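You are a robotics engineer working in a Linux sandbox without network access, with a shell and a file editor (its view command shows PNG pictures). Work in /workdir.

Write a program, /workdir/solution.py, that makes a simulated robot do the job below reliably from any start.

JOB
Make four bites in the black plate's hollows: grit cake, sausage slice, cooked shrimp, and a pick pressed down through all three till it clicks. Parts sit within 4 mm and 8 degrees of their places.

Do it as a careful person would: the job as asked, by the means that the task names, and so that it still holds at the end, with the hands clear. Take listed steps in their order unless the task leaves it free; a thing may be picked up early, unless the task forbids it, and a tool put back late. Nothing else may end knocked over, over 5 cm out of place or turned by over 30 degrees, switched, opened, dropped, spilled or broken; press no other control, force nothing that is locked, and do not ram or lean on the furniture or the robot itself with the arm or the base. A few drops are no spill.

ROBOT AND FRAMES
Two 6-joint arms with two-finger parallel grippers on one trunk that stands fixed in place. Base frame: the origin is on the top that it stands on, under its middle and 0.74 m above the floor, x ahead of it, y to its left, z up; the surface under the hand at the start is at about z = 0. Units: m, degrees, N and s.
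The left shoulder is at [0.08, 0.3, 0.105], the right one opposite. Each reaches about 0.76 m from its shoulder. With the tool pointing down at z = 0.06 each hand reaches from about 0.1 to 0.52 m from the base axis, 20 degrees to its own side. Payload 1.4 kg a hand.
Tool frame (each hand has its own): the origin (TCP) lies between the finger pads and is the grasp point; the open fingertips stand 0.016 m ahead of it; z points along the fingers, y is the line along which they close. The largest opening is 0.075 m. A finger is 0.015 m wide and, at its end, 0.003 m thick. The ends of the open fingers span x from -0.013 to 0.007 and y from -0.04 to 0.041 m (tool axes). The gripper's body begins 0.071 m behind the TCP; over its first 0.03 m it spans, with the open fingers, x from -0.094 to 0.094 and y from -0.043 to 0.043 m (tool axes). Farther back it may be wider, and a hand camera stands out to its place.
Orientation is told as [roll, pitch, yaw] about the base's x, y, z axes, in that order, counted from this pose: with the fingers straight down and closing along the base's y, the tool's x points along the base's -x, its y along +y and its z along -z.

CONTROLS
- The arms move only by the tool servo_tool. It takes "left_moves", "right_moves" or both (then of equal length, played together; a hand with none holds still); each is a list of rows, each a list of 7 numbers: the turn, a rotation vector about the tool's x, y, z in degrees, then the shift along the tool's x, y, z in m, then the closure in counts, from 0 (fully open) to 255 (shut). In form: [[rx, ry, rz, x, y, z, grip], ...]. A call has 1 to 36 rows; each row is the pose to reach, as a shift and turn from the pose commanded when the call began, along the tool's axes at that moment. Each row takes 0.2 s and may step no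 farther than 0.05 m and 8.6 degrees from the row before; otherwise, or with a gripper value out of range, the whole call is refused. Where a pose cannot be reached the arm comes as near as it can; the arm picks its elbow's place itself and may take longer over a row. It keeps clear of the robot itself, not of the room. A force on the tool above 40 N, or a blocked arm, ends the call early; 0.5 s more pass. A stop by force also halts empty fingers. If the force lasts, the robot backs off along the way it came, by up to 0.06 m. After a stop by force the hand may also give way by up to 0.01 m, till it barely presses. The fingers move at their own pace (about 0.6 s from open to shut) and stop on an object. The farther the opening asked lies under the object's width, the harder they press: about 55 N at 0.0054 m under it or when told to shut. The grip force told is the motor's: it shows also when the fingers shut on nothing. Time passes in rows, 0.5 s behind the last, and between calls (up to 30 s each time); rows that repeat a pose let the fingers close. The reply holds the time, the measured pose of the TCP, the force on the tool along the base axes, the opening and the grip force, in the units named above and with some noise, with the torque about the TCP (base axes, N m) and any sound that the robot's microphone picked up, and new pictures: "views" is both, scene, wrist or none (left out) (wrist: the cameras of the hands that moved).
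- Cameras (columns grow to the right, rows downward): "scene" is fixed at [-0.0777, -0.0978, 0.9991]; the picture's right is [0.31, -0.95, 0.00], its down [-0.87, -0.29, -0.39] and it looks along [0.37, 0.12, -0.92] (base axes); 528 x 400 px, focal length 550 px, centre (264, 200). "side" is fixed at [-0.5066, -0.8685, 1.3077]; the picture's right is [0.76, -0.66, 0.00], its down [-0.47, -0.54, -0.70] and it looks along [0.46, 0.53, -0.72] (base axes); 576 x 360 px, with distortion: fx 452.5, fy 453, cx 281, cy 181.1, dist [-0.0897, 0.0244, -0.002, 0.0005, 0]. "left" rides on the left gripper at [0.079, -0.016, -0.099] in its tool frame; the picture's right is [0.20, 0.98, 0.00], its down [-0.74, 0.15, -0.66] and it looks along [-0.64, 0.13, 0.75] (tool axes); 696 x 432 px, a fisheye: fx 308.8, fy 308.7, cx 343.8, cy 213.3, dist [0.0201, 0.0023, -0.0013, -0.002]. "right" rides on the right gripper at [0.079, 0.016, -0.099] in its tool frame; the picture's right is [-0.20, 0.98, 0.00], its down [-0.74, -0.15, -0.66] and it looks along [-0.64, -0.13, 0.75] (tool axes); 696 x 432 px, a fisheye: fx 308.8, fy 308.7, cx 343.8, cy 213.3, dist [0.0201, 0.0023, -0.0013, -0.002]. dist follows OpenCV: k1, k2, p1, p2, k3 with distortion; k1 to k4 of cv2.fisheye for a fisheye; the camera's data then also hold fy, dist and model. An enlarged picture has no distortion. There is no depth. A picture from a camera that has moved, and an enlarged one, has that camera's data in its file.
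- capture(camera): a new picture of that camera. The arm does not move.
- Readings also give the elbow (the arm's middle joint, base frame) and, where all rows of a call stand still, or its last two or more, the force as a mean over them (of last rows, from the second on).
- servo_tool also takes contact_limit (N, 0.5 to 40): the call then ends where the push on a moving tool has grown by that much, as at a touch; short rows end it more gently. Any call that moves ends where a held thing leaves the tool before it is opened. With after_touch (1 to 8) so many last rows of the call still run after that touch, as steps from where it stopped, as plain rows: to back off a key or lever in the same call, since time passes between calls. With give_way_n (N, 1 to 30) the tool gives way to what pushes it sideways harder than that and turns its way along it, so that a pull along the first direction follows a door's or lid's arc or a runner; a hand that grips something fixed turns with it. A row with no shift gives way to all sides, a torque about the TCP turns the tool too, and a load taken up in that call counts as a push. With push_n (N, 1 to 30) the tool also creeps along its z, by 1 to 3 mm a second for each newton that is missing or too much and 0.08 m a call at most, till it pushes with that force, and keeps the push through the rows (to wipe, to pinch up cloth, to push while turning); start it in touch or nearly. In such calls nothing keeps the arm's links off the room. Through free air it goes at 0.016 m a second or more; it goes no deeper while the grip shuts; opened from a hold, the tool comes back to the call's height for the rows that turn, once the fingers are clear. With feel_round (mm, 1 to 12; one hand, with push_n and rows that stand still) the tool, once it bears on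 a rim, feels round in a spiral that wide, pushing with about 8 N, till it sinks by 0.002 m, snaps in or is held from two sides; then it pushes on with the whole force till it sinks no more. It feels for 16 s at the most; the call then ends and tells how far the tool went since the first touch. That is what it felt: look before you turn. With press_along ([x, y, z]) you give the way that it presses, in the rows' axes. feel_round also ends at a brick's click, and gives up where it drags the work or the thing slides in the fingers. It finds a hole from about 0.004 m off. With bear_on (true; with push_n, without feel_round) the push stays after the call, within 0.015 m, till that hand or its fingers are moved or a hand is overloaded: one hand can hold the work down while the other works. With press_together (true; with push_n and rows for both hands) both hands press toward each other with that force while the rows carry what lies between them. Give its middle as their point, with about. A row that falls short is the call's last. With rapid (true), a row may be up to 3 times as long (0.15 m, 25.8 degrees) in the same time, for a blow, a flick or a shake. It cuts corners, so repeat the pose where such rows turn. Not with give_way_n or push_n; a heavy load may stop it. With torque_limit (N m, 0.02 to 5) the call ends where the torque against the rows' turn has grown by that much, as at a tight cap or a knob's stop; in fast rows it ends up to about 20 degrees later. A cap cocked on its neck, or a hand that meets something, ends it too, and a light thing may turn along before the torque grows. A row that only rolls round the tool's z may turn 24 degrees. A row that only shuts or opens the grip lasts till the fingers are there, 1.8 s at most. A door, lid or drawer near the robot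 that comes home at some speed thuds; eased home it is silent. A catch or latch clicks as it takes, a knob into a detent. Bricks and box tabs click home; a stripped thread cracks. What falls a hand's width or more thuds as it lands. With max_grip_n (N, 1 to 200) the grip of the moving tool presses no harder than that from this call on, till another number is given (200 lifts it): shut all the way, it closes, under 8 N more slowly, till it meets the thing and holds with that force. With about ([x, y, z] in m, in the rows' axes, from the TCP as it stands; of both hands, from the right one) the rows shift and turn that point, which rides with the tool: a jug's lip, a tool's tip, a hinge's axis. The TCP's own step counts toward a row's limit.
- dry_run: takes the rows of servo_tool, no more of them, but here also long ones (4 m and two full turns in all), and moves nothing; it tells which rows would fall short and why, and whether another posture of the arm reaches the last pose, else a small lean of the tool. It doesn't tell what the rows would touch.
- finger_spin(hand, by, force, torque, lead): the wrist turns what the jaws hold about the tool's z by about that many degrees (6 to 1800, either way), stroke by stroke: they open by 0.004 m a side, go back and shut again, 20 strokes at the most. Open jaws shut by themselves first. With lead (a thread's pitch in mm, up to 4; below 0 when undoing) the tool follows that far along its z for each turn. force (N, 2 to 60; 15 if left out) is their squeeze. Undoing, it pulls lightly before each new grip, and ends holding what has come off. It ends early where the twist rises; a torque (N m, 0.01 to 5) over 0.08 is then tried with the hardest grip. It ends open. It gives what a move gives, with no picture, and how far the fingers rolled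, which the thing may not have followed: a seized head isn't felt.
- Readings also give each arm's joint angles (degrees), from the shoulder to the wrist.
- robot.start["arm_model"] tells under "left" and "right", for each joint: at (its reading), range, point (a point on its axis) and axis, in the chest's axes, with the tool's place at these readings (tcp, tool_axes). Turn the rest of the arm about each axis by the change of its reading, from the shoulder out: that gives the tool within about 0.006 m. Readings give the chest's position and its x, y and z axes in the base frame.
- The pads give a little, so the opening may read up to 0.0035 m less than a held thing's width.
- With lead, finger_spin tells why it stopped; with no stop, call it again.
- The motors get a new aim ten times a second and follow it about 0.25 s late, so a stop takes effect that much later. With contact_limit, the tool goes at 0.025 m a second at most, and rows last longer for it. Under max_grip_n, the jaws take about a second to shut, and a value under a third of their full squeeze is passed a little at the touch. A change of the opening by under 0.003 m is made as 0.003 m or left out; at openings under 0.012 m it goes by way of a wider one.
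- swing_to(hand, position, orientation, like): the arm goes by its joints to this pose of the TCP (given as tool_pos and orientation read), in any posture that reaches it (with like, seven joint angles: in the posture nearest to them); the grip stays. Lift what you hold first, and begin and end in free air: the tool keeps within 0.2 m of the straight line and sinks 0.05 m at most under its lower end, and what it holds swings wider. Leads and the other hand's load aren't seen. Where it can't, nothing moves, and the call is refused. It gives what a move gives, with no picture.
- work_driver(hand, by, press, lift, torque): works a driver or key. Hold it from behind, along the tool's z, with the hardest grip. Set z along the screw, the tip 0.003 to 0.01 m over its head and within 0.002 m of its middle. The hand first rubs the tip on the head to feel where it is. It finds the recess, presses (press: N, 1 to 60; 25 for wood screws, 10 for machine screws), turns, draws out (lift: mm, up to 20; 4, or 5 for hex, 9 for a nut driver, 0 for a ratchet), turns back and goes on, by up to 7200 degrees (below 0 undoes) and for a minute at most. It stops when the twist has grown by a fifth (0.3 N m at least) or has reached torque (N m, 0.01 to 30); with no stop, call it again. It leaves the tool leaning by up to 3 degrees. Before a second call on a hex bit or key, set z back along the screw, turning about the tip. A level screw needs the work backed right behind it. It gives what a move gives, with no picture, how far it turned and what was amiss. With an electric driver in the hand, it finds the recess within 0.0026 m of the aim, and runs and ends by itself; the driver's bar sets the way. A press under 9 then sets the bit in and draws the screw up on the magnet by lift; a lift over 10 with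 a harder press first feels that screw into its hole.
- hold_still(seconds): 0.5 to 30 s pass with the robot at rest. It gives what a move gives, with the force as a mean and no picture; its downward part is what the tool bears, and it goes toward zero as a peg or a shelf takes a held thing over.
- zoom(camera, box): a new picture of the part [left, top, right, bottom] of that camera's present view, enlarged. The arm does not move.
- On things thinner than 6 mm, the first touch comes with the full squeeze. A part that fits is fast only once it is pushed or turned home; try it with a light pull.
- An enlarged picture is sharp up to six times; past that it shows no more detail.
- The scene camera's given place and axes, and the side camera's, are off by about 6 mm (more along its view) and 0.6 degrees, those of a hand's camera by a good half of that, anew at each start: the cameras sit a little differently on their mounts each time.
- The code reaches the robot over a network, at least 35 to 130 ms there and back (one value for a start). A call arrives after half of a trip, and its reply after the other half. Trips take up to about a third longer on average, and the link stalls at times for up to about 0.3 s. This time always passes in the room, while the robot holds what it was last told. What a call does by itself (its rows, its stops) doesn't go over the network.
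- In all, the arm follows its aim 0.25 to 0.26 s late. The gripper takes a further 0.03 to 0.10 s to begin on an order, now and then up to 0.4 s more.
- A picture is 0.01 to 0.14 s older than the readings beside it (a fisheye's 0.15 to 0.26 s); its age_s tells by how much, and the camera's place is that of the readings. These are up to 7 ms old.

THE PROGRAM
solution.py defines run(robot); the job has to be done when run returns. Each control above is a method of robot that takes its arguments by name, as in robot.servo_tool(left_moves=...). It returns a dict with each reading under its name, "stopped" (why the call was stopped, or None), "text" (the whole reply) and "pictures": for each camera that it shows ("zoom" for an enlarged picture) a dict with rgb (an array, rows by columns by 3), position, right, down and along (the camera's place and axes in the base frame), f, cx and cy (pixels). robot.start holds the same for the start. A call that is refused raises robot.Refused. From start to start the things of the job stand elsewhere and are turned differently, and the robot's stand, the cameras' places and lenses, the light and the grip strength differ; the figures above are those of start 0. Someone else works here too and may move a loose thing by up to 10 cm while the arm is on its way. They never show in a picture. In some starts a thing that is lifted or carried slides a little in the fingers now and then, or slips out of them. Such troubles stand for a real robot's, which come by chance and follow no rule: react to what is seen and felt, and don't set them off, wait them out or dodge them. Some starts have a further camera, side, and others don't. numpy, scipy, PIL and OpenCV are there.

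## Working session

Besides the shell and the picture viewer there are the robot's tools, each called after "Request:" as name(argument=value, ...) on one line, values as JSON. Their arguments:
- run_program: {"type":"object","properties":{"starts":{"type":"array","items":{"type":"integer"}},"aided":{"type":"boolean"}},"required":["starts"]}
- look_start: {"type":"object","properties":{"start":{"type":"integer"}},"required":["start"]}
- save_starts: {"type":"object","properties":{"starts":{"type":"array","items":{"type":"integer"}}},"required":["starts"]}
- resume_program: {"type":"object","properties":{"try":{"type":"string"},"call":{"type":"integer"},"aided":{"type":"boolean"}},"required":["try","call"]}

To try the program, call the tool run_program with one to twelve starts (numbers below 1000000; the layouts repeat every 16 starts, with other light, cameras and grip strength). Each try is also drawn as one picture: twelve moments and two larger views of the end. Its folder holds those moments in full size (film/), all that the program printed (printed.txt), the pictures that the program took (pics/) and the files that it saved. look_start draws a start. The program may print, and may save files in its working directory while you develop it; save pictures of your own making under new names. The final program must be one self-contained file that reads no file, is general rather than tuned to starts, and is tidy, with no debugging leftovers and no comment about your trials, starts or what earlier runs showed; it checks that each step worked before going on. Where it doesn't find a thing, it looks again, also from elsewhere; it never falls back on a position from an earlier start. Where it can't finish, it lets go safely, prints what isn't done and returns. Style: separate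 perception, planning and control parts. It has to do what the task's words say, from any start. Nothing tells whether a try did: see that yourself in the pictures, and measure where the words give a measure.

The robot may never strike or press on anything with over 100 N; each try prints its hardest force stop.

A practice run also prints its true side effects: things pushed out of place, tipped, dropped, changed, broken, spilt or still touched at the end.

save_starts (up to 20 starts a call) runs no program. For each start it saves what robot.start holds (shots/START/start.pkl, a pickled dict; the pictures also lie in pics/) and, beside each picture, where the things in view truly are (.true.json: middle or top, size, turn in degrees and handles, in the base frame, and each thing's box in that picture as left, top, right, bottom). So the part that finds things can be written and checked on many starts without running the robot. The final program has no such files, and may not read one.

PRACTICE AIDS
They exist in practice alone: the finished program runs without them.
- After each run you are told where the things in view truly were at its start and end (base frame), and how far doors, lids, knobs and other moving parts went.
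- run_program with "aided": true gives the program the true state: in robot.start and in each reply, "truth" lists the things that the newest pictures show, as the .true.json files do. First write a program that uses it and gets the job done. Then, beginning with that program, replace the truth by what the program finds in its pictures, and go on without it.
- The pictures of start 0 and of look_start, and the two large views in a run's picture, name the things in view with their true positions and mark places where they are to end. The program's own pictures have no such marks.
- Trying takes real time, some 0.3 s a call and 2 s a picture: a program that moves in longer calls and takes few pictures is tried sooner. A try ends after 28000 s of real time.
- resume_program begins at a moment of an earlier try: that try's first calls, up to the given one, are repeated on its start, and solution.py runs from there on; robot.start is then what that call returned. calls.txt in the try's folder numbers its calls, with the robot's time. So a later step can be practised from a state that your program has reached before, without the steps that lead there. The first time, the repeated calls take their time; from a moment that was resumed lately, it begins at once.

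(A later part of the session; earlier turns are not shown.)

Request:
run_program(starts=[11,27,4,20,36,12,5,10,13,15,2,19], aided=true)

```text
start 11: the program ran to its end; ended at 871 s after 975 calls; force stops 0; side effects: none; picture: runs/048_start11/film.png
truly, at the start (base frame, m): long stoneware plate middle [0.297, -0.121, 0.006], turned -91.0 degrees; grit cake middle [0.072, 0.121, 0.01], turned 5.0 degrees; sausage slice middle [0.257, 0.2, 0.005], turned 128.0 degrees; cooked shrimp middle [0.474, 0.054, 0.011], turned -89.0 degrees; grit cake middle [0.465, 0.225, 0.01], turned -17.0 degrees; sausage slice middle [0.363, 0.315, 0.005], turned -137.0 degrees; cooked shrimp middle [0.462, -0.023, 0.011], turned 1.0 degrees; grit cake middle [0.188, -0.139, 0.01], turned -38.0 degrees; sausage slice middle [0.132, -0.38, 0.005], turned 30.0 degrees; cooked shrimp middle [0.449, -0.099, 0.011], turned 116.0 degrees; grit cake middle [0.169, 0.206, 0.01], turned 176.0 degrees; sausage slice middle [0.43, -0.505, 0.005], turned 161.0 degrees; cooked shrimp middle [0.435, -0.176, 0.011], turned -169.0 degrees; bamboo pick middle [0.243, -0.406, 0.044], turned -88.0 degrees; bamboo pick middle [0.289, -0.404, 0.044], turned -88.0 degrees; bamboo pick middle [0.335, -0.403, 0.044], turned -88.0 degrees
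truly, at the end (base frame, m): long stoneware plate middle [0.297, -0.121, 0.006], turned -91.0 degrees; grit cake middle [0.298, -0.082, 0.017], turned -3.0 degrees; sausage slice middle [0.298, -0.083, 0.032], turned 96.0 degrees; cooked shrimp middle [0.299, -0.007, 0.044], turned 27.0 degrees; grit cake middle [0.296, -0.16, 0.017], turned -65.0 degrees; sausage slice middle [0.299, -0.006, 0.032], turned -134.0 degrees; cooked shrimp middle [0.462, -0.023, 0.011], turned 1.0 degrees; grit cake middle [0.296, -0.239, 0.017], turned -74.0 degrees; sausage slice middle [0.132, -0.38, 0.005], turned 30.0 degrees; cooked shrimp middle [0.449, -0.099, 0.011], turned 116.0 degrees; grit cake middle [0.299, -0.005, 0.017], turned 128.0 degrees; sausage slice middle [0.297, -0.16, 0.032], turned -151.0 degrees; cooked shrimp middle [0.435, -0.176, 0.011], turned -169.0 degrees; bamboo pick middle [0.243, -0.406, 0.044], turned -88.0 degrees; bamboo pick middle [0.289, -0.405, 0.044], turned -88.0 degrees; bamboo pick middle [0.335, -0.403, 0.044], turned -88.0 degrees
  !! 267 406.1 servo_tool ['heard: snap'] None
  !! 443 556.7 servo_tool ["right hand out of reach, approached as far as the arm can: row 20 (row 20: the arm would meet the robot's body; short by 0.008 m and 1.0 degrees)"] None
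Setback: the right arm stopped: out of reach.
Setback: a sausage slice lies out of reach.
Setback: a sausage slice lies out of reach.
Setback: a sausage slice lies out of reach.
Setback: a sausage slice lies out of reach.
Setback: a sausage slice lies out of reach.
Setback: a sausage slice lies out of reach.
Bite 1: done.
Bite 2: not done, it lacks: shrimp, pick.
Bite 3: not done, it lacks: shrimp, pick.
Bite 4: not done, it lacks: sausage slice, shrimp, pick.
calls 975 clock 829.6 real 1206 cpu 120

start 27: the program ran to its end; ended at 919 s after 1027 calls; force stops 0; side effects: none; picture: runs/048_start27/film.png
truly, at the start (base frame, m): long stoneware plate middle [0.297, -0.121, 0.006], turned -91.0 degrees; grit cake middle [0.072, 0.121, 0.01], turned 5.0 degrees; sausage slice middle [0.257, 0.2, 0.005], turned 128.0 degrees; cooked shrimp middle [0.474, 0.054, 0.011], turned -89.0 degrees; grit cake middle [0.465, 0.225, 0.01], turned -17.0 degrees; sausage slice middle [0.363, 0.315, 0.005], turned -137.0 degrees; cooked shrimp middle [0.462, -0.023, 0.011], turned 1.0 degrees; grit cake middle [0.188, -0.139, 0.01], turned -38.0 degrees; sausage slice middle [0.132, -0.38, 0.005], turned 30.0 degrees; cooked shrimp middle [0.449, -0.099, 0.011], turned 116.0 degrees; grit cake middle [0.169, 0.206, 0.01], turned 176.0 degrees; sausage slice middle [0.43, -0.505, 0.005], turned 161.0 degrees; cooked shrimp middle [0.435, -0.176, 0.011], turned -169.0 degrees; bamboo pick middle [0.243, -0.406, 0.044], turned -88.0 degrees; bamboo pick middle [0.289, -0.404, 0.044], turned -88.0 degrees; bamboo pick middle [0.335, -0.403, 0.044], turned -88.0 degrees
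truly, at the end (base frame, m): long stoneware plate middle [0.297, -0.121, 0.006], turned -91.0 degrees; grit cake middle [0.297, -0.084, 0.017], turned -8.0 degrees; sausage slice middle [0.298, -0.083, 0.032], turned 95.0 degrees; cooked shrimp middle [0.474, 0.054, 0.011], turned -89.0 degrees; grit cake middle [0.296, -0.16, 0.017], turned -65.0 degrees; sausage slice middle [0.3, -0.006, 0.032], turned -159.0 degrees; cooked shrimp middle [0.462, -0.023, 0.011], turned 1.0 degrees; grit cake middle [0.295, -0.239, 0.017], turned -70.0 degrees; sausage slice middle [0.132, -0.38, 0.005], turned 30.0 degrees; cooked shrimp middle [0.449, -0.099, 0.011], turned 116.0 degrees; grit cake middle [0.299, -0.005, 0.017], turned 128.0 degrees; sausage slice middle [0.297, -0.16, 0.032], turned -141.0 degrees; cooked shrimp middle [0.3, -0.006, 0.044], turned 28.0 degrees; bamboo pick middle [0.243, -0.406, 0.044], turned -88.0 degrees; bamboo pick middle [0.299, -0.005, 0.05], turned -15.0 degrees; bamboo pick middle [0.335, -0.403, 0.044], turned -88.0 degrees
  !! 242 387.5 servo_tool ['heard: snap'] None
  !! 669 755.6 servo_tool ["right hand out of reach, approached as far as the arm can: row 12 (row 12: the arm would meet the robot's body; short by 0.004 m and 1.0 degrees)"] None
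Setback: the right arm stopped: out of reach.
  !! 761 781.7 servo_tool ["right hand out of reach, approached as far as the arm can: row 12 (row 12: the arm would meet the robot's body; short by 0.004 m and 1.0 degrees)"] None
Setback: the right arm stopped: out of reach.
Setback: a sausage slice lies out of reach.
  !! 975 891.5 servo_tool ["right hand out of reach, approached as far as the arm can: row 12 (row 12: the arm would meet the robot's body; short by 0.004 m and 1.0 degrees)"] None
Setback: the right arm stopped: out of reach.
  !! 1011 909.0 servo_tool ["right hand out of reach, approached as far as the arm can: row 12 (row 12: the arm would meet the robot's body; short by 0.007 m and 1.0 degrees)"] None
Setback: the right arm stopped: out of reach.
Setback: a sausage slice lies out of reach.
Bite 1: done.
Bite 2: not done, it lacks: shrimp, pick.
Bite 3: not done, it lacks: shrimp, pick.
Bite 4: not done, it lacks: sausage slice, shrimp, pick.
calls 1027 clock 914.4 real 1215 cpu 101

start 4: the program ran to its end; ended at 798 s after 492 calls; force stops 0; side effects: bite shrimp1 broken; picture: runs/048_start4/film.png
truly, at the start (base frame, m): long stoneware plate middle [0.293, -0.161, 0.006], turned -91.0 degrees; grit cake middle [0.462, 0.164, 0.01], turned 90.0 degrees; sausage slice middle [0.093, 0.03, 0.005], turned 29.0 degrees; cooked shrimp middle [0.463, -0.081, 0.011], turned -85.0 degrees; grit cake middle [0.079, -0.107, 0.01], turned -98.0 degrees; sausage slice middle [0.336, 0.057, 0.005], turned 68.0 degrees; cooked shrimp middle [0.458, -0.159, 0.011], turned 5.0 degrees; grit cake middle [0.607, 0.098, 0.01], turned 66.0 degrees; sausage slice middle [0.256, -0.571, 0.005], turned 0.0 degrees; cooked shrimp middle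 [0.451, -0.235, 0.011], turned 120.0 degrees; grit cake middle [0.34, 0.175, 0.01], turned -27.0 degrees; sausage slice middle [0.615, -0.477, 0.005], turned 44.0 degrees; cooked shrimp middle [0.444, -0.313, 0.011], turned -165.0 degrees; bamboo pick middle [0.319, -0.491, 0.044], turned -101.0 degrees; bamboo pick middle [0.364, -0.5, 0.044], turned -101.0 degrees; bamboo pick middle [0.409, -0.509, 0.044], turned -101.0 degrees
truly, at the end (base frame, m): long stoneware plate middle [0.293, -0.161, 0.006], turned -91.0 degrees; grit cake middle [0.296, -0.045, 0.017], turned 58.0 degrees; sausage slice middle [0.293, -0.202, 0.032], turned 77.0 degrees; cooked shrimp middle [0.293, -0.203, 0.044], turned 28.0 degrees; grit cake middle [0.289, -0.278, 0.017], turned -94.0 degrees; sausage slice middle [0.289, -0.278, 0.032], turned 26.0 degrees; cooked shrimp middle [0.297, -0.126, 0.044], turned 27.0 degrees; grit cake middle [0.292, -0.202, 0.017], turned 53.0 degrees; sausage slice middle [0.296, -0.044, 0.032], turned 108.0 degrees; cooked shrimp middle [0.29, -0.279, 0.044], turned 27.0 degrees; grit cake middle [0.294, -0.124, 0.017], turned -65.0 degrees; sausage slice middle [0.294, -0.125, 0.032], turned 53.0 degrees; cooked shrimp middle [0.295, -0.046, 0.044], turned 27.0 degrees; bamboo pick middle [0.296, -0.045, 0.05], turned -28.0 degrees; bamboo pick middle [0.289, -0.278, 0.05], turned -64.0 degrees; bamboo pick middle [0.294, -0.124, 0.05], turned -38.0 degrees
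  !! 236 387.1 servo_tool ['heard: snap'] None
  !! 425 693.3 servo_tool ['heard: snap'] None
  !! 455 742.3 servo_tool ['heard: snap'] None
  !! 480 782.3 servo_tool ['heard: snap'] None
Bite 1: done.
Bite 2: done.
Bite 3: done.
Bite 4: done.
calls 492 clock 794.8 real 1205 cpu 32

start 20: the program ran to its end; ended at 845 s after 534 calls; force stops 0; side effects: bite shrimp2 broken; picture: runs/048_start20/film.png
truly, at the start (base frame, m): long stoneware plate middle [0.293, -0.161, 0.006], turned -91.0 degrees; grit cake middle [0.462, 0.164, 0.01], turned 90.0 degrees; sausage slice middle [0.093, 0.03, 0.005], turned 29.0 degrees; cooked shrimp middle [0.463, -0.081, 0.011], turned -85.0 degrees; grit cake middle [0.079, -0.107, 0.01], turned -98.0 degrees; sausage slice middle [0.336, 0.057, 0.005], turned 68.0 degrees; cooked shrimp middle [0.458, -0.159, 0.011], turned 5.0 degrees; grit cake middle [0.607, 0.098, 0.01], turned 66.0 degrees; sausage slice middle [0.256, -0.571, 0.005], turned 0.0 degrees; cooked shrimp middle [0.451, -0.235, 0.011], turned 120.0 degrees; grit cake middle [0.34, 0.175, 0.01], turned -27.0 degrees; sausage slice middle [0.615, -0.477, 0.005], turned 44.0 degrees; cooked shrimp middle [0.444, -0.313, 0.011], turned -165.0 degrees; bamboo pick middle [0.319, -0.491, 0.044], turned -101.0 degrees; bamboo pick middle [0.364, -0.5, 0.044], turned -101.0 degrees; bamboo pick middle [0.409, -0.509, 0.044], turned -101.0 degrees
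truly, at the end (base frame, m): long stoneware plate middle [0.294, -0.161, 0.006], turned -91.0 degrees; grit cake middle [0.296, -0.045, 0.017], turned 58.0 degrees; sausage slice middle [0.293, -0.202, 0.032], turned 89.0 degrees; cooked shrimp middle [0.295, -0.202, 0.044], turned 29.0 degrees; grit cake middle [0.291, -0.28, 0.017], turned -111.0 degrees; sausage slice middle [0.296, -0.045, 0.032], turned 61.0 degrees; cooked shrimp middle [0.296, -0.124, 0.044], turned 27.0 degrees; grit cake middle [0.293, -0.202, 0.017], turned 52.0 degrees; sausage slice middle [0.291, -0.281, 0.032], turned 67.0 degrees; cooked shrimp middle [0.291, -0.279, 0.044], turned 27.0 degrees; grit cake middle [0.296, -0.124, 0.017], turned -68.0 degrees; sausage slice middle [0.296, -0.125, 0.032], turned 45.0 degrees; cooked shrimp middle [0.295, -0.046, 0.044], turned 27.0 degrees; bamboo pick middle [0.291, -0.28, 0.05], turned -64.0 degrees; bamboo pick middle [0.296, -0.124, 0.05], turned -34.0 degrees; bamboo pick middle [0.296, -0.045, 0.05], turned -27.0 degrees
  !! 270 435.0 servo_tool ['heard: snap'] None
  !! 466 745.2 servo_tool ['heard: snap'] None
  !! 492 783.4 servo_tool ['heard: snap'] None
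  !! 522 830.4 servo_tool ['heard: snap'] None
Bite 1: done.
Bite 2: done.
Bite 3: done.
Bite 4: done.
calls 534 clock 842.5 real 1254 cpu 33

start 36: the program ran to its end; ended at 1206 s after 834 calls; force stops 0; side effects: bite shrimp2 broken; picture: runs/048_start36/film.png
truly, at the start (base frame, m): long stoneware plate middle [0.293, -0.161, 0.006], turned -91.0 degrees; grit cake middle [0.462, 0.164, 0.01], turned 90.0 degrees; sausage slice middle [0.093, 0.03, 0.005], turned 29.0 degrees; cooked shrimp middle [0.463, -0.081, 0.011], turned -85.0 degrees; grit cake middle [0.079, -0.107, 0.01], turned -98.0 degrees; sausage slice middle [0.336, 0.057, 0.005], turned 68.0 degrees; cooked shrimp middle [0.458, -0.159, 0.011], turned 5.0 degrees; grit cake middle [0.607, 0.098, 0.01], turned 66.0 degrees; sausage slice middle [0.256, -0.571, 0.005], turned 0.0 degrees; cooked shrimp middle [0.451, -0.235, 0.011], turned 120.0 degrees; grit cake middle [0.34, 0.175, 0.01], turned -27.0 degrees; sausage slice middle [0.615, -0.477, 0.005], turned 44.0 degrees; cooked shrimp middle [0.444, -0.313, 0.011], turned -165.0 degrees; bamboo pick middle [0.319, -0.491, 0.044], turned -101.0 degrees; bamboo pick middle [0.364, -0.5, 0.044], turned -101.0 degrees; bamboo pick middle [0.409, -0.509, 0.044], turned -101.0 degrees
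truly, at the end (base frame, m): long stoneware plate middle [0.296, -0.151, 0.006], turned -93.0 degrees; grit cake middle [0.296, -0.112, 0.017], turned 61.0 degrees; sausage slice middle [0.293, -0.19, 0.032], turned -175.0 degrees; cooked shrimp middle [0.29, -0.267, 0.044], turned 27.0 degrees; grit cake middle [0.288, -0.266, 0.017], turned -108.0 degrees; sausage slice middle [0.3, -0.035, 0.032], turned 84.0 degrees; cooked shrimp middle [0.297, -0.113, 0.044], turned 26.0 degrees; grit cake middle [0.294, -0.19, 0.017], turned 50.0 degrees; sausage slice middle [0.288, -0.266, 0.032], turned 157.0 degrees; cooked shrimp middle [0.294, -0.19, 0.044], turned 26.0 degrees; grit cake middle [0.3, -0.035, 0.017], turned -154.0 degrees; sausage slice middle [0.296, -0.112, 0.032], turned 46.0 degrees; cooked shrimp middle [0.3, -0.037, 0.044], turned 25.0 degrees; bamboo pick middle [0.296, -0.112, 0.05], turned -76.0 degrees; bamboo pick middle [0.288, -0.266, 0.05], turned -35.0 degrees; bamboo pick middle [0.294, -0.19, 0.05], turned -106.0 degrees
  !! 165 196.8 servo_tool [] stopped in row 7 (left hand): the held thing left the tool; the commanded pose is now the measured one
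Setback: the left arm stopped: stopped in row 7 (left hand): the held thing left the tool; the commanded pose is now the measured one.
Setback: the fingers did not get round a grit cake.
Setback: the fingers did not get round a grit cake.
Setback: the fingers did not get round a grit cake.
Setback: the plate is not where it was.
  !! 525 670.0 servo_tool ['heard: snap'] None
  !! 742 1055.1 servo_tool ['heard: snap'] None
  !! 789 1137.2 servo_tool ['heard: snap'] None
  !! 822 1190.3 servo_tool ['heard: snap'] None
Bite 1: done.
Bite 2: done.
Bite 3: done.
Bite 4: done.
calls 834 clock 1203.0 real 1769 cpu 72

start 12: the program ran to its end; ended at 885 s after 574 calls; force stops 0; side effects: none; picture: runs/048_start12/film.png
truly, at the start (base frame, m): long stoneware plate middle [0.201, 0.051, 0.006], turned 122.0 degrees; grit cake middle [0.201, 0.282, 0.01], turned -52.0 degrees; sausage slice middle [0.524, 0.362, 0.005], turned 37.0 degrees; cooked shrimp middle [0.445, 0.225, 0.011], turned -82.0 degrees; grit cake middle [0.4, 0.477, 0.01], turned -151.0 degrees; sausage slice middle [0.282, 0.459, 0.005], turned 41.0 degrees; cooked shrimp middle [0.444, 0.147, 0.011], turned 8.0 degrees; grit cake middle [0.376, 0.344, 0.01], turned 67.0 degrees; sausage slice middle [0.528, -0.187, 0.005], turned -36.0 degrees; cooked shrimp middle [0.44, 0.07, 0.011], turned 123.0 degrees; grit cake middle [0.601, 0.357, 0.01], turned -169.0 degrees; sausage slice middle [0.172, -0.156, 0.005], turned -130.0 degrees; cooked shrimp middle [0.437, -0.008, 0.011], turned -162.0 degrees; bamboo pick middle [0.311, -0.186, 0.044], turned -89.0 degrees; bamboo pick middle [0.357, -0.186, 0.044], turned -89.0 degrees; bamboo pick middle [0.403, -0.185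, 0.044], turned -89.0 degrees
truly, at the end (base frame, m): long stoneware plate middle [0.201, 0.051, 0.006], turned 122.0 degrees; grit cake middle [0.262, -0.049, 0.017], turned 175.0 degrees; sausage slice middle [0.138, 0.152, 0.032], turned -151.0 degrees; cooked shrimp middle [0.445, 0.225, 0.011], turned -82.0 degrees; grit cake middle [0.139, 0.152, 0.017], turned 73.0 degrees; sausage slice middle [0.262, -0.048, 0.032], turned -68.0 degrees; cooked shrimp middle [0.444, 0.147, 0.011], turned 8.0 degrees; grit cake middle [0.18, 0.085, 0.017], turned -2.0 degrees; sausage slice middle [0.525, -0.183, 0.005], turned -38.0 degrees; cooked shrimp middle [0.139, 0.15, 0.044], turned 65.0 degrees; grit cake middle [0.221, 0.018, 0.017], turned -157.0 degrees; sausage slice middle [0.22, 0.019, 0.032], turned -97.0 degrees; cooked shrimp middle [0.437, -0.008, 0.011], turned -162.0 degrees; bamboo pick middle [0.139, 0.152, 0.05], turned -54.0 degrees; bamboo pick middle [0.359, -0.184, 0.044], turned -91.0 degrees; bamboo pick middle [0.405, -0.185, 0.044], turned -91.0 degrees
  !! 106 153.0 servo_tool [] stopped in row 1 (left hand): the held thing left the tool; the commanded pose is now the measured one
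Setback: the left arm stopped: stopped in row 1 (left hand): the held thing left the tool; the commanded pose is now the measured one.
  !! 285 437.2 servo_tool ['heard: snap'] None
Setback: the fingers did not get round a sausage slice.
Setback: the fingers did not get round a sausage slice.
Setback: the fingers did not get round a sausage slice.
Setback: the fingers did not get round a sausage slice.
Setback: the fingers did not get round a sausage slice.
Setback: the fingers did not get round a sausage slice.
Setback: the fingers did not get round a sausage slice.
Bite 1: done.
Bite 2: not done, it lacks: sausage slice, shrimp, pick.
Bite 3: not done, it lacks: shrimp, pick.
Bite 4: not done, it lacks: shrimp, pick.
calls 574 clock 885.3 real 1090 cpu 59

start 5: the program ran to its end; ended at 1182 s after 754 calls; force stops 0; side effects: none; picture: runs/048_start5/film.png
truly, at the start (base frame, m): long stoneware plate middle [0.312, 0.075, 0.006], turned -94.0 degrees; grit cake middle [0.478, 0.521, 0.01], turned 174.0 degrees; sausage slice middle [0.158, 0.228, 0.005], turned -21.0 degrees; cooked shrimp middle [0.438, 0.217, 0.011], turned -80.0 degrees; grit cake middle [0.301, 0.412, 0.01], turned 65.0 degrees; sausage slice middle [0.486, 0.404, 0.005], turned 121.0 degrees; cooked shrimp middle [0.438, 0.14, 0.011], turned 10.0 degrees; grit cake middle [0.398, 0.388, 0.01], turned -44.0 degrees; sausage slice middle [0.202, -0.014, 0.005], turned 130.0 degrees; cooked shrimp middle [0.437, 0.063, 0.011], turned 125.0 degrees; grit cake middle [0.192, 0.356, 0.01], turned 161.0 degrees; sausage slice middle [0.543, -0.212, 0.005], turned -157.0 degrees; cooked shrimp middle [0.436, -0.016, 0.011], turned -160.0 degrees; bamboo pick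 middle [0.331, -0.147, 0.044], turned -106.0 degrees; bamboo pick middle [0.375, -0.16, 0.044], turned -106.0 degrees; bamboo pick middle [0.419, -0.173, 0.044], turned -106.0 degrees
truly, at the end (base frame, m): long stoneware plate middle [0.312, 0.075, 0.006], turned -94.0 degrees; grit cake middle [0.305, -0.041, 0.017], turned 98.0 degrees; sausage slice middle [0.315, 0.112, 0.032], turned -171.0 degrees; cooked shrimp middle [0.319, 0.191, 0.044], turned 26.0 degrees; grit cake middle [0.32, 0.192, 0.017], turned 21.0 degrees; sausage slice middle [0.32, 0.191, 0.032], turned 42.0 degrees; cooked shrimp middle [0.316, 0.113, 0.044], turned 25.0 degrees; grit cake middle [0.315, 0.112, 0.017], turned -93.0 degrees; sausage slice middle [0.31, 0.039, 0.032], turned 146.0 degrees; cooked shrimp middle [0.311, 0.038, 0.044], turned 26.0 degrees; grit cake middle [0.31, 0.038, 0.017], turned 163.0 degrees; sausage slice middle [0.306, -0.041, 0.032], turned 97.0 degrees; cooked shrimp middle [0.305, -0.043, 0.044], turned 25.0 degrees; bamboo pick middle [0.32, 0.192, 0.05], turned -84.0 degrees; bamboo pick middle [0.315, 0.112, 0.05], turned -135.0 degrees; bamboo pick middle [0.305, -0.041, 0.05], turned -72.0 degrees
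Setback: a grit cake is no longer where it was.
  !! 221 272.8 servo_tool [] stopped in row 13 (left hand): the held thing left the tool; the commanded pose is now the measured one
Setback: the left arm stopped: stopped in row 13 (left hand): the held thing left the tool; the commanded pose is now the measured one.
  !! 425 600.4 servo_tool ['heard: snap'] None
  !! 662 1015.4 servo_tool ['heard: snap'] None
  !! 696 1073.9 servo_tool ['heard: snap'] None
  !! 743 1164.1 servo_tool ['heard: snap'] None
Bite 1: done.
Bite 2: done.
Bite 3: done.
Bite 4: done.
calls 754 clock 1178.4 real 1704 cpu 58

start 10: the program ran to its end; ended at 1087 s after 667 calls; force stops 0; side effects: none; picture: runs/048_start10/film.png
truly, at the start (base frame, m): long stoneware plate middle [0.312, 0.102, 0.006], turned -91.0 degrees; grit cake middle [0.12, 0.061, 0.01], turned -157.0 degrees; sausage slice middle [0.499, 0.37, 0.005], turned 165.0 degrees; cooked shrimp middle [0.435, 0.238, 0.011], turned -72.0 degrees; grit cake middle [0.608, 0.382, 0.01], turned -63.0 degrees; sausage slice middle [0.373, 0.441, 0.005], turned 173.0 degrees; cooked shrimp middle [0.448, 0.161, 0.011], turned 18.0 degrees; grit cake middle [0.207, 0.198, 0.01], turned -53.0 degrees; sausage slice middle [0.137, -0.172, 0.005], turned 26.0 degrees; cooked shrimp middle [0.458, 0.085, 0.011], turned 133.0 degrees; grit cake middle [0.305, 0.363, 0.01], turned -21.0 degrees; sausage slice middle [0.182, -0.04, 0.005], turned 154.0 degrees; cooked shrimp middle [0.469, 0.008, 0.011], turned -152.0 degrees; bamboo pick middle [0.36, -0.175, 0.044], turned -79.0 degrees; bamboo pick middle [0.405, -0.166, 0.044], turned -79.0 degrees; bamboo pick middle [0.45, -0.157, 0.044], turned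 -79.0 degrees
truly, at the end (base frame, m): long stoneware plate middle [0.312, 0.102, 0.006], turned -91.0 degrees; grit cake middle [0.309, -0.017, 0.017], turned 169.0 degrees; sausage slice middle [0.314, 0.22, 0.032], turned 134.0 degrees; cooked shrimp middle [0.309, -0.017, 0.044], turned 28.0 degrees; grit cake middle [0.311, 0.14, 0.017], turned -50.0 degrees; sausage slice middle [0.311, 0.139, 0.032], turned 17.0 degrees; cooked shrimp middle [0.313, 0.062, 0.044], turned 27.0 degrees; grit cake middle [0.31, 0.061, 0.017], turned -101.0 degrees; sausage slice middle [0.309, -0.017, 0.032], turned 30.0 degrees; cooked shrimp middle [0.313, 0.221, 0.044], turned 29.0 degrees; grit cake middle [0.313, 0.22, 0.017], turned -147.0 degrees; sausage slice middle [0.31, 0.06, 0.032], turned 177.0 degrees; cooked shrimp middle [0.313, 0.138, 0.044], turned 29.0 degrees; bamboo pick middle [0.313, 0.22, 0.05], turned -36.0 degrees; bamboo pick middle [0.309, -0.017, 0.05], turned -40.0 degrees; bamboo pick middle [0.31, 0.061, 0.05], turned -60.0 degrees
  !! 113 175.4 servo_tool [] stopped in row 10 (left hand): the held thing left the tool; the commanded pose is now the measured one
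Setback: the left arm stopped: stopped in row 10 (left hand): the held thing left the tool; the commanded pose is now the measured one.
Setback: the fingers did not get round a grit cake.
  !! 315 485.6 servo_tool ['heard: snap'] None
Setback: the fingers did not get round a sausage slice.
Setback: the fingers did not get round a shrimp.
  !! 581 945.0 servo_tool ['heard: snap'] None
  !! 621 1012.5 servo_tool ['heard: snap'] None
  !! 655 1068.5 servo_tool ['heard: snap'] None
Bite 1: done.
Bite 2: done.
Bite 3: done.
Bite 4: done.
calls 667 clock 1083.6 real 1490 cpu 57

start 13: the program ran to its end; ended at 799 s after 501 calls; force stops 0; side effects: none; picture: runs/048_start13/film.png
truly, at the start (base frame, m): long stoneware plate middle [0.291, -0.115, 0.006], turned -86.0 degrees; grit cake middle [0.2, 0.246, 0.01], turned -44.0 degrees; sausage slice middle [0.308, 0.132, 0.005], turned 93.0 degrees; cooked shrimp middle [0.445, 0.098, 0.011], turned -76.0 degrees; grit cake middle [0.111, 0.131, 0.01], turned -89.0 degrees; sausage slice middle [0.409, 0.255, 0.005], turned 70.0 degrees; cooked shrimp middle [0.452, 0.02, 0.011], turned 14.0 degrees; grit cake middle [0.202, 0.147, 0.01], turned 37.0 degrees; sausage slice middle [0.235, -0.38, 0.005], turned -64.0 degrees; cooked shrimp middle [0.457, -0.057, 0.011], turned 129.0 degrees; grit cake middle [0.481, 0.328, 0.01], turned 83.0 degrees; sausage slice middle [0.176, -0.067, 0.005], turned 162.0 degrees; cooked shrimp middle [0.462, -0.135, 0.011], turned -156.0 degrees; bamboo pick middle [0.349, -0.361, 0.044], turned -118.0 degrees; bamboo pick middle [0.39, -0.383, 0.044], turned -118.0 degrees; bamboo pick middle [0.431, -0.404, 0.044], turned -118.0 degrees
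truly, at the end (base frame, m): long stoneware plate middle [0.291, -0.115, 0.006], turned -86.0 degrees; grit cake middle [0.282, 0.0, 0.017], turned -150.0 degrees; sausage slice middle [0.288, -0.077, 0.032], turned 66.0 degrees; cooked shrimp middle [0.288, -0.077, 0.044], turned 33.0 degrees; grit cake middle [0.288, -0.077, 0.017], turned -107.0 degrees; sausage slice middle [0.283, 0.0, 0.032], turned 28.0 degrees; cooked shrimp middle [0.293, -0.154, 0.044], turned 32.0 degrees; grit cake middle [0.298, -0.231, 0.017], turned 23.0 degrees; sausage slice middle [0.293, -0.154, 0.032], turned 14.0 degrees; cooked shrimp middle [0.298, -0.232, 0.044], turned 32.0 degrees; grit cake middle [0.293, -0.154, 0.017], turned -66.0 degrees; sausage slice middle [0.298, -0.231, 0.032], turned 119.0 degrees; cooked shrimp middle [0.283, 0.001, 0.044], turned 33.0 degrees; bamboo pick middle [0.298, -0.231, 0.05], turned -92.0 degrees; bamboo pick middle [0.293, -0.154, 0.05], turned -77.0 degrees; bamboo pick middle [0.282, 0.0, 0.05], turned -51.0 degrees
  !! 251 405.0 servo_tool ['heard: snap'] None
  !! 432 695.2 servo_tool ['heard: snap'] None
  !! 460 737.5 servo_tool ['heard: snap'] None
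  !! 490 783.7 servo_tool ['heard: snap'] None
Bite 1: done.
Bite 2: done.
Bite 3: done.
Bite 4: done.
calls 501 clock 796.4 real 1168 cpu 32

start 15: the program ran to its end; ended at 946 s after 714 calls; force stops 0; side effects: none; picture: runs/048_start15/film.png
truly, at the start (base frame, m): long stoneware plate middle [0.205, 0.079, 0.006], turned -84.0 degrees; grit cake middle [0.065, 0.465, 0.01], turned -43.0 degrees; sausage slice middle [-0.029, 0.32, 0.005], turned -78.0 degrees; cooked shrimp middle [0.367, 0.249, 0.011], turned -85.0 degrees; grit cake middle [0.238, 0.444, 0.01], turned -86.0 degrees; sausage slice middle [0.563, 0.392, 0.005], turned -164.0 degrees; cooked shrimp middle [0.361, 0.171, 0.011], turned 5.0 degrees; grit cake middle [0.298, 0.357, 0.01], turned 32.0 degrees; sausage slice middle [0.073, 0.116, 0.005], turned -66.0 degrees; cooked shrimp middle [0.354, 0.095, 0.011], turned 120.0 degrees; grit cake middle [0.354, 0.528, 0.01], turned -81.0 degrees; sausage slice middle [0.209, -0.22, 0.005], turned 180.0 degrees; cooked shrimp middle [0.346, 0.017, 0.011], turned -165.0 degrees; bamboo pick middle [0.314, -0.183, 0.044], turned -81.0 degrees; bamboo pick middle [0.36, -0.175, 0.044], turned -81.0 degrees; bamboo pick middle [0.405, -0.168, 0.044], turned -81.0 degrees
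truly, at the end (base frame, m): long stoneware plate middle [0.205, 0.079, 0.006], turned -84.0 degrees; grit cake middle [0.201, 0.116, 0.017], turned 159.0 degrees; sausage slice middle [0.202, 0.115, 0.032], turned -110.0 degrees; cooked shrimp middle [0.219, -0.04, 0.044], turned 35.0 degrees; grit cake middle [0.209, 0.039, 0.017], turned 180.0 degrees; sausage slice middle [0.193, 0.196, 0.032], turned -167.0 degrees; cooked shrimp middle [0.191, 0.194, 0.044], turned 34.0 degrees; grit cake middle [0.218, -0.039, 0.017], turned -9.0 degrees; sausage slice middle [0.218, -0.039, 0.032], turned -144.0 degrees; cooked shrimp middle [0.201, 0.118, 0.044], turned 34.0 degrees; grit cake middle [0.193, 0.197, 0.017], turned -44.0 degrees; sausage slice middle [0.209, 0.039, 0.032], turned -110.0 degrees; cooked shrimp middle [0.21, 0.036, 0.044], turned 35.0 degrees; bamboo pick middle [0.193, 0.197, 0.05], turned -28.0 degrees; bamboo pick middle [0.218, -0.039, 0.05], turned -40.0 degrees; bamboo pick middle [0.201, 0.116, 0.05], turned -30.0 degrees
  !! 440 503.0 servo_tool ['heard: snap'] None
  !! 638 829.4 servo_tool ['heard: snap'] None
  !! 674 887.4 servo_tool ['heard: snap'] None
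  !! 702 929.3 servo_tool ['heard: snap'] None
Bite 1: done.
Bite 2: done.
Bite 3: done.
Bite 4: done.
calls 714 clock 943.2 real 1495 cpu 65

start 2: the program ran to its end; ended at 1059 s after 689 calls; force stops 0; side effects: none; picture: runs/048_start2/film.png
truly, at the start (base frame, m): long stoneware plate middle [0.306, 0.217, 0.006], turned 85.0 degrees; grit cake middle [0.326, 0.456, 0.01], turned -145.0 degrees; sausage slice middle [0.413, 0.502, 0.005], turned 13.0 degrees; cooked shrimp middle [0.441, 0.272, 0.011], turned -74.0 degrees; grit cake middle [0.108, 0.49, 0.01], turned -94.0 degrees; sausage slice middle [0.501, 0.574, 0.005], turned 38.0 degrees; cooked shrimp middle [0.45, 0.194, 0.011], turned 16.0 degrees; grit cake middle [0.162, 0.168, 0.01], turned 36.0 degrees; sausage slice middle [0.16, 0.247, 0.005], turned 80.0 degrees; cooked shrimp middle [0.458, 0.118, 0.011], turned 131.0 degrees; grit cake middle [0.159, 0.343, 0.01], turned 119.0 degrees; sausage slice middle [0.249, -0.028, 0.005], turned 10.0 degrees; cooked shrimp middle [0.466, 0.04, 0.011], turned -154.0 degrees; bamboo pick middle [0.381, -0.082, 0.044], turned -89.0 degrees; bamboo pick middle [0.427, -0.081, 0.044], turned -89.0 degrees; bamboo pick middle [0.473, -0.08, 0.044], turned -89.0 degrees
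truly, at the end (base frame, m): long stoneware plate middle [0.306, 0.217, 0.006], turned 85.0 degrees; grit cake middle [0.314, 0.332, 0.017], turned -152.0 degrees; sausage slice middle [0.301, 0.178, 0.032], turned -24.0 degrees; cooked shrimp middle [0.315, 0.331, 0.044], turned 23.0 degrees; grit cake middle [0.307, 0.257, 0.017], turned 89.0 degrees; sausage slice middle [0.315, 0.332, 0.032], turned 16.0 degrees; cooked shrimp middle [0.303, 0.178, 0.044], turned 24.0 degrees; grit cake middle [0.298, 0.1, 0.017], turned -26.0 degrees; sausage slice middle [0.308, 0.257, 0.032], turned 50.0 degrees; cooked shrimp middle [0.31, 0.256, 0.044], turned 24.0 degrees; grit cake middle [0.301, 0.177, 0.017], turned 36.0 degrees; sausage slice middle [0.298, 0.101, 0.032], turned 34.0 degrees; cooked shrimp middle [0.297, 0.101, 0.044], turned 24.0 degrees; bamboo pick middle [0.307, 0.257, 0.05], turned 0.0 degrees; bamboo pick middle [0.314, 0.332, 0.05], turned -62.0 degrees; bamboo pick middle [0.298, 0.1, 0.05], turned -9.0 degrees
Setback: a grit cake is no longer where it was.
  !! 361 512.6 servo_tool ['heard: snap'] None
  !! 502 732.0 servo_tool [] stopped in row 3 (left hand): the held thing left the tool; the commanded pose is now the measured one
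Setback: the left arm stopped: stopped in row 3 (left hand): the held thing left the tool; the commanded pose is now the measured one.
  !! 588 878.6 servo_tool ['heard: snap'] None
  !! 639 968.7 servo_tool ['heard: snap'] None
  !! 680 1043.1 servo_tool ['heard: snap'] None
Bite 1: done.
Bite 2: done.
Bite 3: done.
Bite 4: done.
calls 689 clock 1055.7 real 1503 cpu 74

start 19: the program ran to its end; ended at 1000 s after 720 calls; force stops 0; side effects: none; picture: runs/048_start19/film.png
truly, at the start (base frame, m): long stoneware plate middle [0.197, 0.023, 0.006], turned -87.0 degrees; grit cake middle [0.339, 0.359, 0.01], turned 1.0 degrees; sausage slice middle [0.496, 0.322, 0.005], turned 147.0 degrees; cooked shrimp middle [0.329, 0.157, 0.011], turned -72.0 degrees; grit cake middle [0.189, 0.343, 0.01], turned -121.0 degrees; sausage slice middle [0.187, 0.238, 0.005], turned -35.0 degrees; cooked shrimp middle [0.341, 0.08, 0.011], turned 18.0 degrees; grit cake middle [0.068, 0.135, 0.01], turned -108.0 degrees; sausage slice middle [0.086, 0.049, 0.005], turned -150.0 degrees; cooked shrimp middle [0.35, 0.004, 0.011], turned 133.0 degrees; grit cake middle [0.317, 0.462, 0.01], turned 35.0 degrees; sausage slice middle [0.007, -0.095, 0.005], turned 85.0 degrees; cooked shrimp middle [0.36, -0.074, 0.011], turned -152.0 degrees; bamboo pick middle [0.229, -0.247, 0.044], turned -68.0 degrees; bamboo pick middle [0.272, -0.229, 0.044], turned -68.0 degrees; bamboo pick middle [0.315, -0.212, 0.044], turned -68.0 degrees
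truly, at the end (base frame, m): long stoneware plate middle [0.197, 0.023, 0.006], turned -87.0 degrees; grit cake middle [0.204, -0.096, 0.017], turned -83.0 degrees; sausage slice middle [0.189, 0.14, 0.032], turned 68.0 degrees; cooked shrimp middle [0.191, 0.14, 0.044], turned 32.0 degrees; grit cake middle [0.196, 0.061, 0.017], turned 119.0 degrees; sausage slice middle [0.195, 0.061, 0.032], turned -144.0 degrees; cooked shrimp middle [0.204, -0.097, 0.044], turned 31.0 degrees; grit cake middle [0.199, -0.018, 0.017], turned 14.0 degrees; sausage slice middle [0.204, -0.096, 0.032], turned -105.0 degrees; cooked shrimp middle [0.199, -0.018, 0.044], turned 31.0 degrees; grit cake middle [0.189, 0.139, 0.017], turned 15.0 degrees; sausage slice middle [0.199, -0.018, 0.032], turned 61.0 degrees; cooked shrimp middle [0.195, 0.061, 0.044], turned 33.0 degrees; bamboo pick middle [0.204, -0.096, 0.05], turned -17.0 degrees; bamboo pick middle [0.196, 0.061, 0.05], turned -19.0 degrees; bamboo pick middle [0.199, -0.018, 0.05], turned -24.0 degrees
Setback: the fingers did not close on a sausage slice.
  !! 356 503.1 servo_tool ['heard: snap'] None
Setback: a sausage slice is no longer where it was.
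  !! 655 901.8 servo_tool ['heard: snap'] None
  !! 682 943.5 servo_tool ['heard: snap'] None
  !! 708 983.6 servo_tool ['heard: snap'] None
Bite 1: done.
Bite 2: done.
Bite 3: done.
Bite 4: done.
calls 720 clock 997.0 real 1546 cpu 70
```

```bash
cd /workdir; for s in 4 20 36; do echo == $s; grep -A9 "MOVE shrimp" runs/048_start$s/trace.txt | grep "MOVE\|shut\|held\|settle" | cut -c1-130; done | head -110
```

```text
== 4
189 302 MOVE shrimp right [0.447 -0.325 0.004] -> 0 cost 0.9 lean 0
196 313   settle [-0.1 0.1 -1.3 0.0 0.1 -0.2] calls 2
197 315   settle [0.5 0.1 0.2 0.0 0.1 0.1] calls 1
199 319   shut 0.0394 2.9 N
201 321   held shri d(tool) [-0.6 -1.0 0.4 -0.1 0.4 -0.5] sup 0.75 tilt 0.7 grip 3.4 vs true [-0.2 0.8 -0.6] tilt 0 yaw 0
204 329   held shri d(tool) [0.4 0.1 -0.5 -0.0 -0.3 0.1] sup 0.75 tilt 0.8 grip 3.1 vs true [-0.3 -1.7 0.9] tilt 1 yaw 1
333 544 MOVE shrimp right [0.452 -0.247 0.004] -> 3 cost 0.1 lean -7
339 554   settle [0.4 -1.1 -0.6 -0.2 0.0 -0.3] calls 1
341 558   settle [-0.4 0.3 -0.4 0.1 0.3 -0.1] calls 2
343 563   shut 0.0388 3.3 N
345 565   held shri d(tool) [0.1 0.2 -0.2 0.1 0.5 0.4] sup 0.77 tilt 0.8 grip 3.7 vs true [0.2 -1.6 -0.6] tilt 1 yaw 0
348 570   held shri d(tool) [0.3 -0.1 -0.3 -0.1 0.2 -0.4] sup 0.68 tilt 0.2 grip 3.7 vs true [-0.6 0.0 0.6] tilt 0 yaw 0
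354 579 MOVE shrimp right [0.459 -0.169 0.004] -> 1 cost 0.2 lean -7
360 587   settle [0.1 -0.5 -1.2 0.1 0.2 0.1] calls 1
362 591   settle [0.2 0.1 0.6 0.2 0.1 0.2] calls 2
364 595   shut 0.0401 1.4 N
367 600   shut 0.0388 3.6 N
369 602   held shri d(tool) [0.6 0.1 -1.0 -0.0 0.7 0.8] sup 0.66 tilt 0.7 grip 16.8 vs true [-0.7 -0.8 1.4] tilt 1 yaw 1
372 606   held shri d(tool) [0.3 0.0 -0.0 0.1 -0.6 -0.5] sup 0.64 tilt 0.4 grip 5.7 vs true [-0.2 -2.4 1.9] tilt 2 yaw 1
379 617 MOVE shrimp right [0.465 -0.092 0.004] -> 2 cost 1.5 lean 0
385 626   settle [0.1 0.6 0.3 -0.1 -0.0 -0.0] calls 1
386 628   settle [-0.0 0.5 0.5 -0.1 0.0 0.1] calls 1
388 633   shut 0.0388 2.4 N
390 635   held shri d(tool) [0.4 -0.0 0.0 0.1 0.3 1.0] sup 0.80 tilt 0.3 grip 2.1 vs true [-1.7 -0.8 0.5] tilt 0 yaw -0
393 640   held shri d(tool) [0.6 0.1 -0.7 -0.1 0.4 0.7] sup 0.71 tilt 0.6 grip 2.7 vs true [-1.0 -1.4 0.8] tilt 0 yaw -1
== 20
217 343 MOVE shrimp right [0.425 -0.305 0.004] -> 0 cost 0.9 lean 0
224 354   settle [-1.0 -0.2 -0.1 0.2 -0.1 -0.1] calls 2
228 362   settle [0.3 0.6 0.1 -0.0 0.2 0.0] calls 4
230 366   shut 0.0398 1.9 N
233 370   shut 0.0391 2.8 N
235 372   held shri d(tool) [-0.3 -1.0 0.4 -0.0 0.3 -0.3] sup 0.73 tilt 1.0 grip 3.3 vs true [-0.1 0.1 -0.2] tilt 1 yaw -0
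238 380   held shri d(tool) [0.4 0.1 -0.4 -0.0 -0.2 -0.8] sup 0.76 tilt 0.6 grip 2.9 vs true [-0.2 -1.2 0.9] tilt 1 yaw 1
371 597 MOVE shrimp right [0.431 -0.227 0.004] -> 3 cost 0.1 lean -7
377 607   settle [-0.0 -0.4 1.7 -0.1 -0.2 0.1] calls 1
378 609   settle [-0.0 -0.6 -0.9 -0.0 -0.1 0.0] calls 1
380 613   shut 0.0394 2.4 N
383 618   shut 0.0340 3.5 N
385 620   held shri d(tool) [0.3 0.0 -0.1 -0.0 0.4 -0.3] sup 0.74 tilt 0.6 grip 5.0 vs true [-0.7 0.4 -0.2] tilt 0 yaw 1
388 625   held shri d(tool) [0.4 -0.1 -0.3 -0.1 0.4 -0.2] sup 0.63 tilt 0.6 grip 4.6 vs true [-0.5 0.5 0.8] tilt 0 yaw 1
394 634 MOVE shrimp right [0.438 -0.149 0.004] -> 1 cost 0.2 lean -7
401 643   settle [0.8 -0.6 -0.7 0.1 0.1 0.1] calls 2
402 645   settle [-0.6 -0.4 -0.0 -0.1 -0.0 -0.0] calls 1
404 649   shut 0.0394 2.1 N
406 651   held shri d(tool) [0.3 0.1 -0.2 0.0 0.8 0.4] sup 0.73 tilt 1.2 grip 1.8 vs true [-1.2 0.3 1.4] tilt 1 yaw 1
409 654   held shri d(tool) [0.2 -0.0 -0.2 0.0 0.1 -0.4] sup 0.60 tilt 0.5 grip 2.5 vs true [-1.0 -0.4 2.2] tilt 0 yaw 0
415 663 MOVE shrimp right [0.444 -0.072 0.004] -> 2 cost 1.6 lean 0
424 678   settle [-1.8 -0.3 -1.8 -0.1 0.3 -0.0] calls 4
425 680   settle [0.4 0.0 -0.6 0.1 -0.1 -0.1] calls 1
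427 684   shut 0.0388 2.3 N
429 685   held shri d(tool) [0.3 -0.1 -0.1 0.1 0.4 0.5] sup 0.79 tilt 0.7 grip 2.7 vs true [-1.2 -0.5 0.3] tilt 1 yaw 1
432 691   held shri d(tool) [0.7 0.3 -0.8 -0.1 0.3 1.1] sup 0.65 tilt 0.9 grip 3.2 vs true [-0.5 -1.1 1.0] tilt 1 yaw -0
== 36
452 534 MOVE shrimp right [0.454 -0.312 0.004] -> 0 cost 1.1 lean 0
463 558   settle [-0.8 -1.1 0.0 -0.9 0.2 0.6] calls 3
465 562   settle [0.3 -0.2 0.0 -0.6 -0.1 0.1] calls 2
467 566   shut 0.0394 2.6 N
469 568   held shri d(tool) [-0.7 -0.8 0.4 -0.2 0.2 0.2] sup 0.75 tilt 0.6 grip 3.1 vs true [1.3 0.9 -0.3] tilt 0 yaw -0
472 575   held shri d(tool) [0.8 -0.1 0.5 0.2 -0.1 -2.1] sup 0.74 tilt 1.7 grip 2.7 vs true [-0.3 0.5 2.0] tilt 4 yaw 1
623 849 MOVE shrimp right [0.460 -0.234 0.004] -> 2 cost 0.8 lean -7
629 858   settle [1.5 -0.3 -1.8 -0.6 -0.2 0.1] calls 1
631 862   settle [0.4 0.1 -0.0 -0.3 0.0 -0.1] calls 2
633 867   shut 0.0354 4.8 N
635 869   held shri d(tool) [0.3 0.1 -0.2 -0.1 0.5 -0.5] sup 0.71 tilt 0.6 grip 4.6 vs true [3.2 -1.5 1.0] tilt 1 yaw 0
638 874   held shri d(tool) [0.4 -0.0 -0.3 0.1 0.3 0.1] sup 0.73 tilt 0.1 grip 5.0 vs true [0.8 -1.4 0.7] tilt 1 yaw 0
647 889 MOVE shrimp right [0.467 -0.156 0.004] -> 1 cost 1.2 lean -15
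653 897   settle [-0.3 -0.6 -1.6 -0.3 -0.1 0.1] calls 1
658 907   settle [-0.0 -0.7 -0.6 -0.2 -0.1 -0.2] calls 5
660 911   shut 0.0397 1.9 N
663 916   shut 0.0362 6.0 N
665 919   held shri d(tool) [-0.1 -0.2 -0.1 -0.1 1.1 -0.6] sup 0.74 tilt 0.4 grip 5.9 vs true [1.7 0.1 0.3] tilt 1 yaw -0
668 922   held shri d(tool) [0.2 0.1 0.1 0.2 -0.4 0.1] sup 0.74 tilt 0.5 grip 5.5 vs true [-0.2 -0.8 -0.5] tilt 1 yaw 0
679 946 MOVE shrimp right [0.474 -0.078 0.004] -> 3 cost 2.2 lean 0
686 957   settle [0.6 -0.8 -1.1 -0.3 -0.4 -0.4] calls 2
693 971   settle [0.0 1.5 -1.2 -0.3 -0.1 -0.0] calls 7
```

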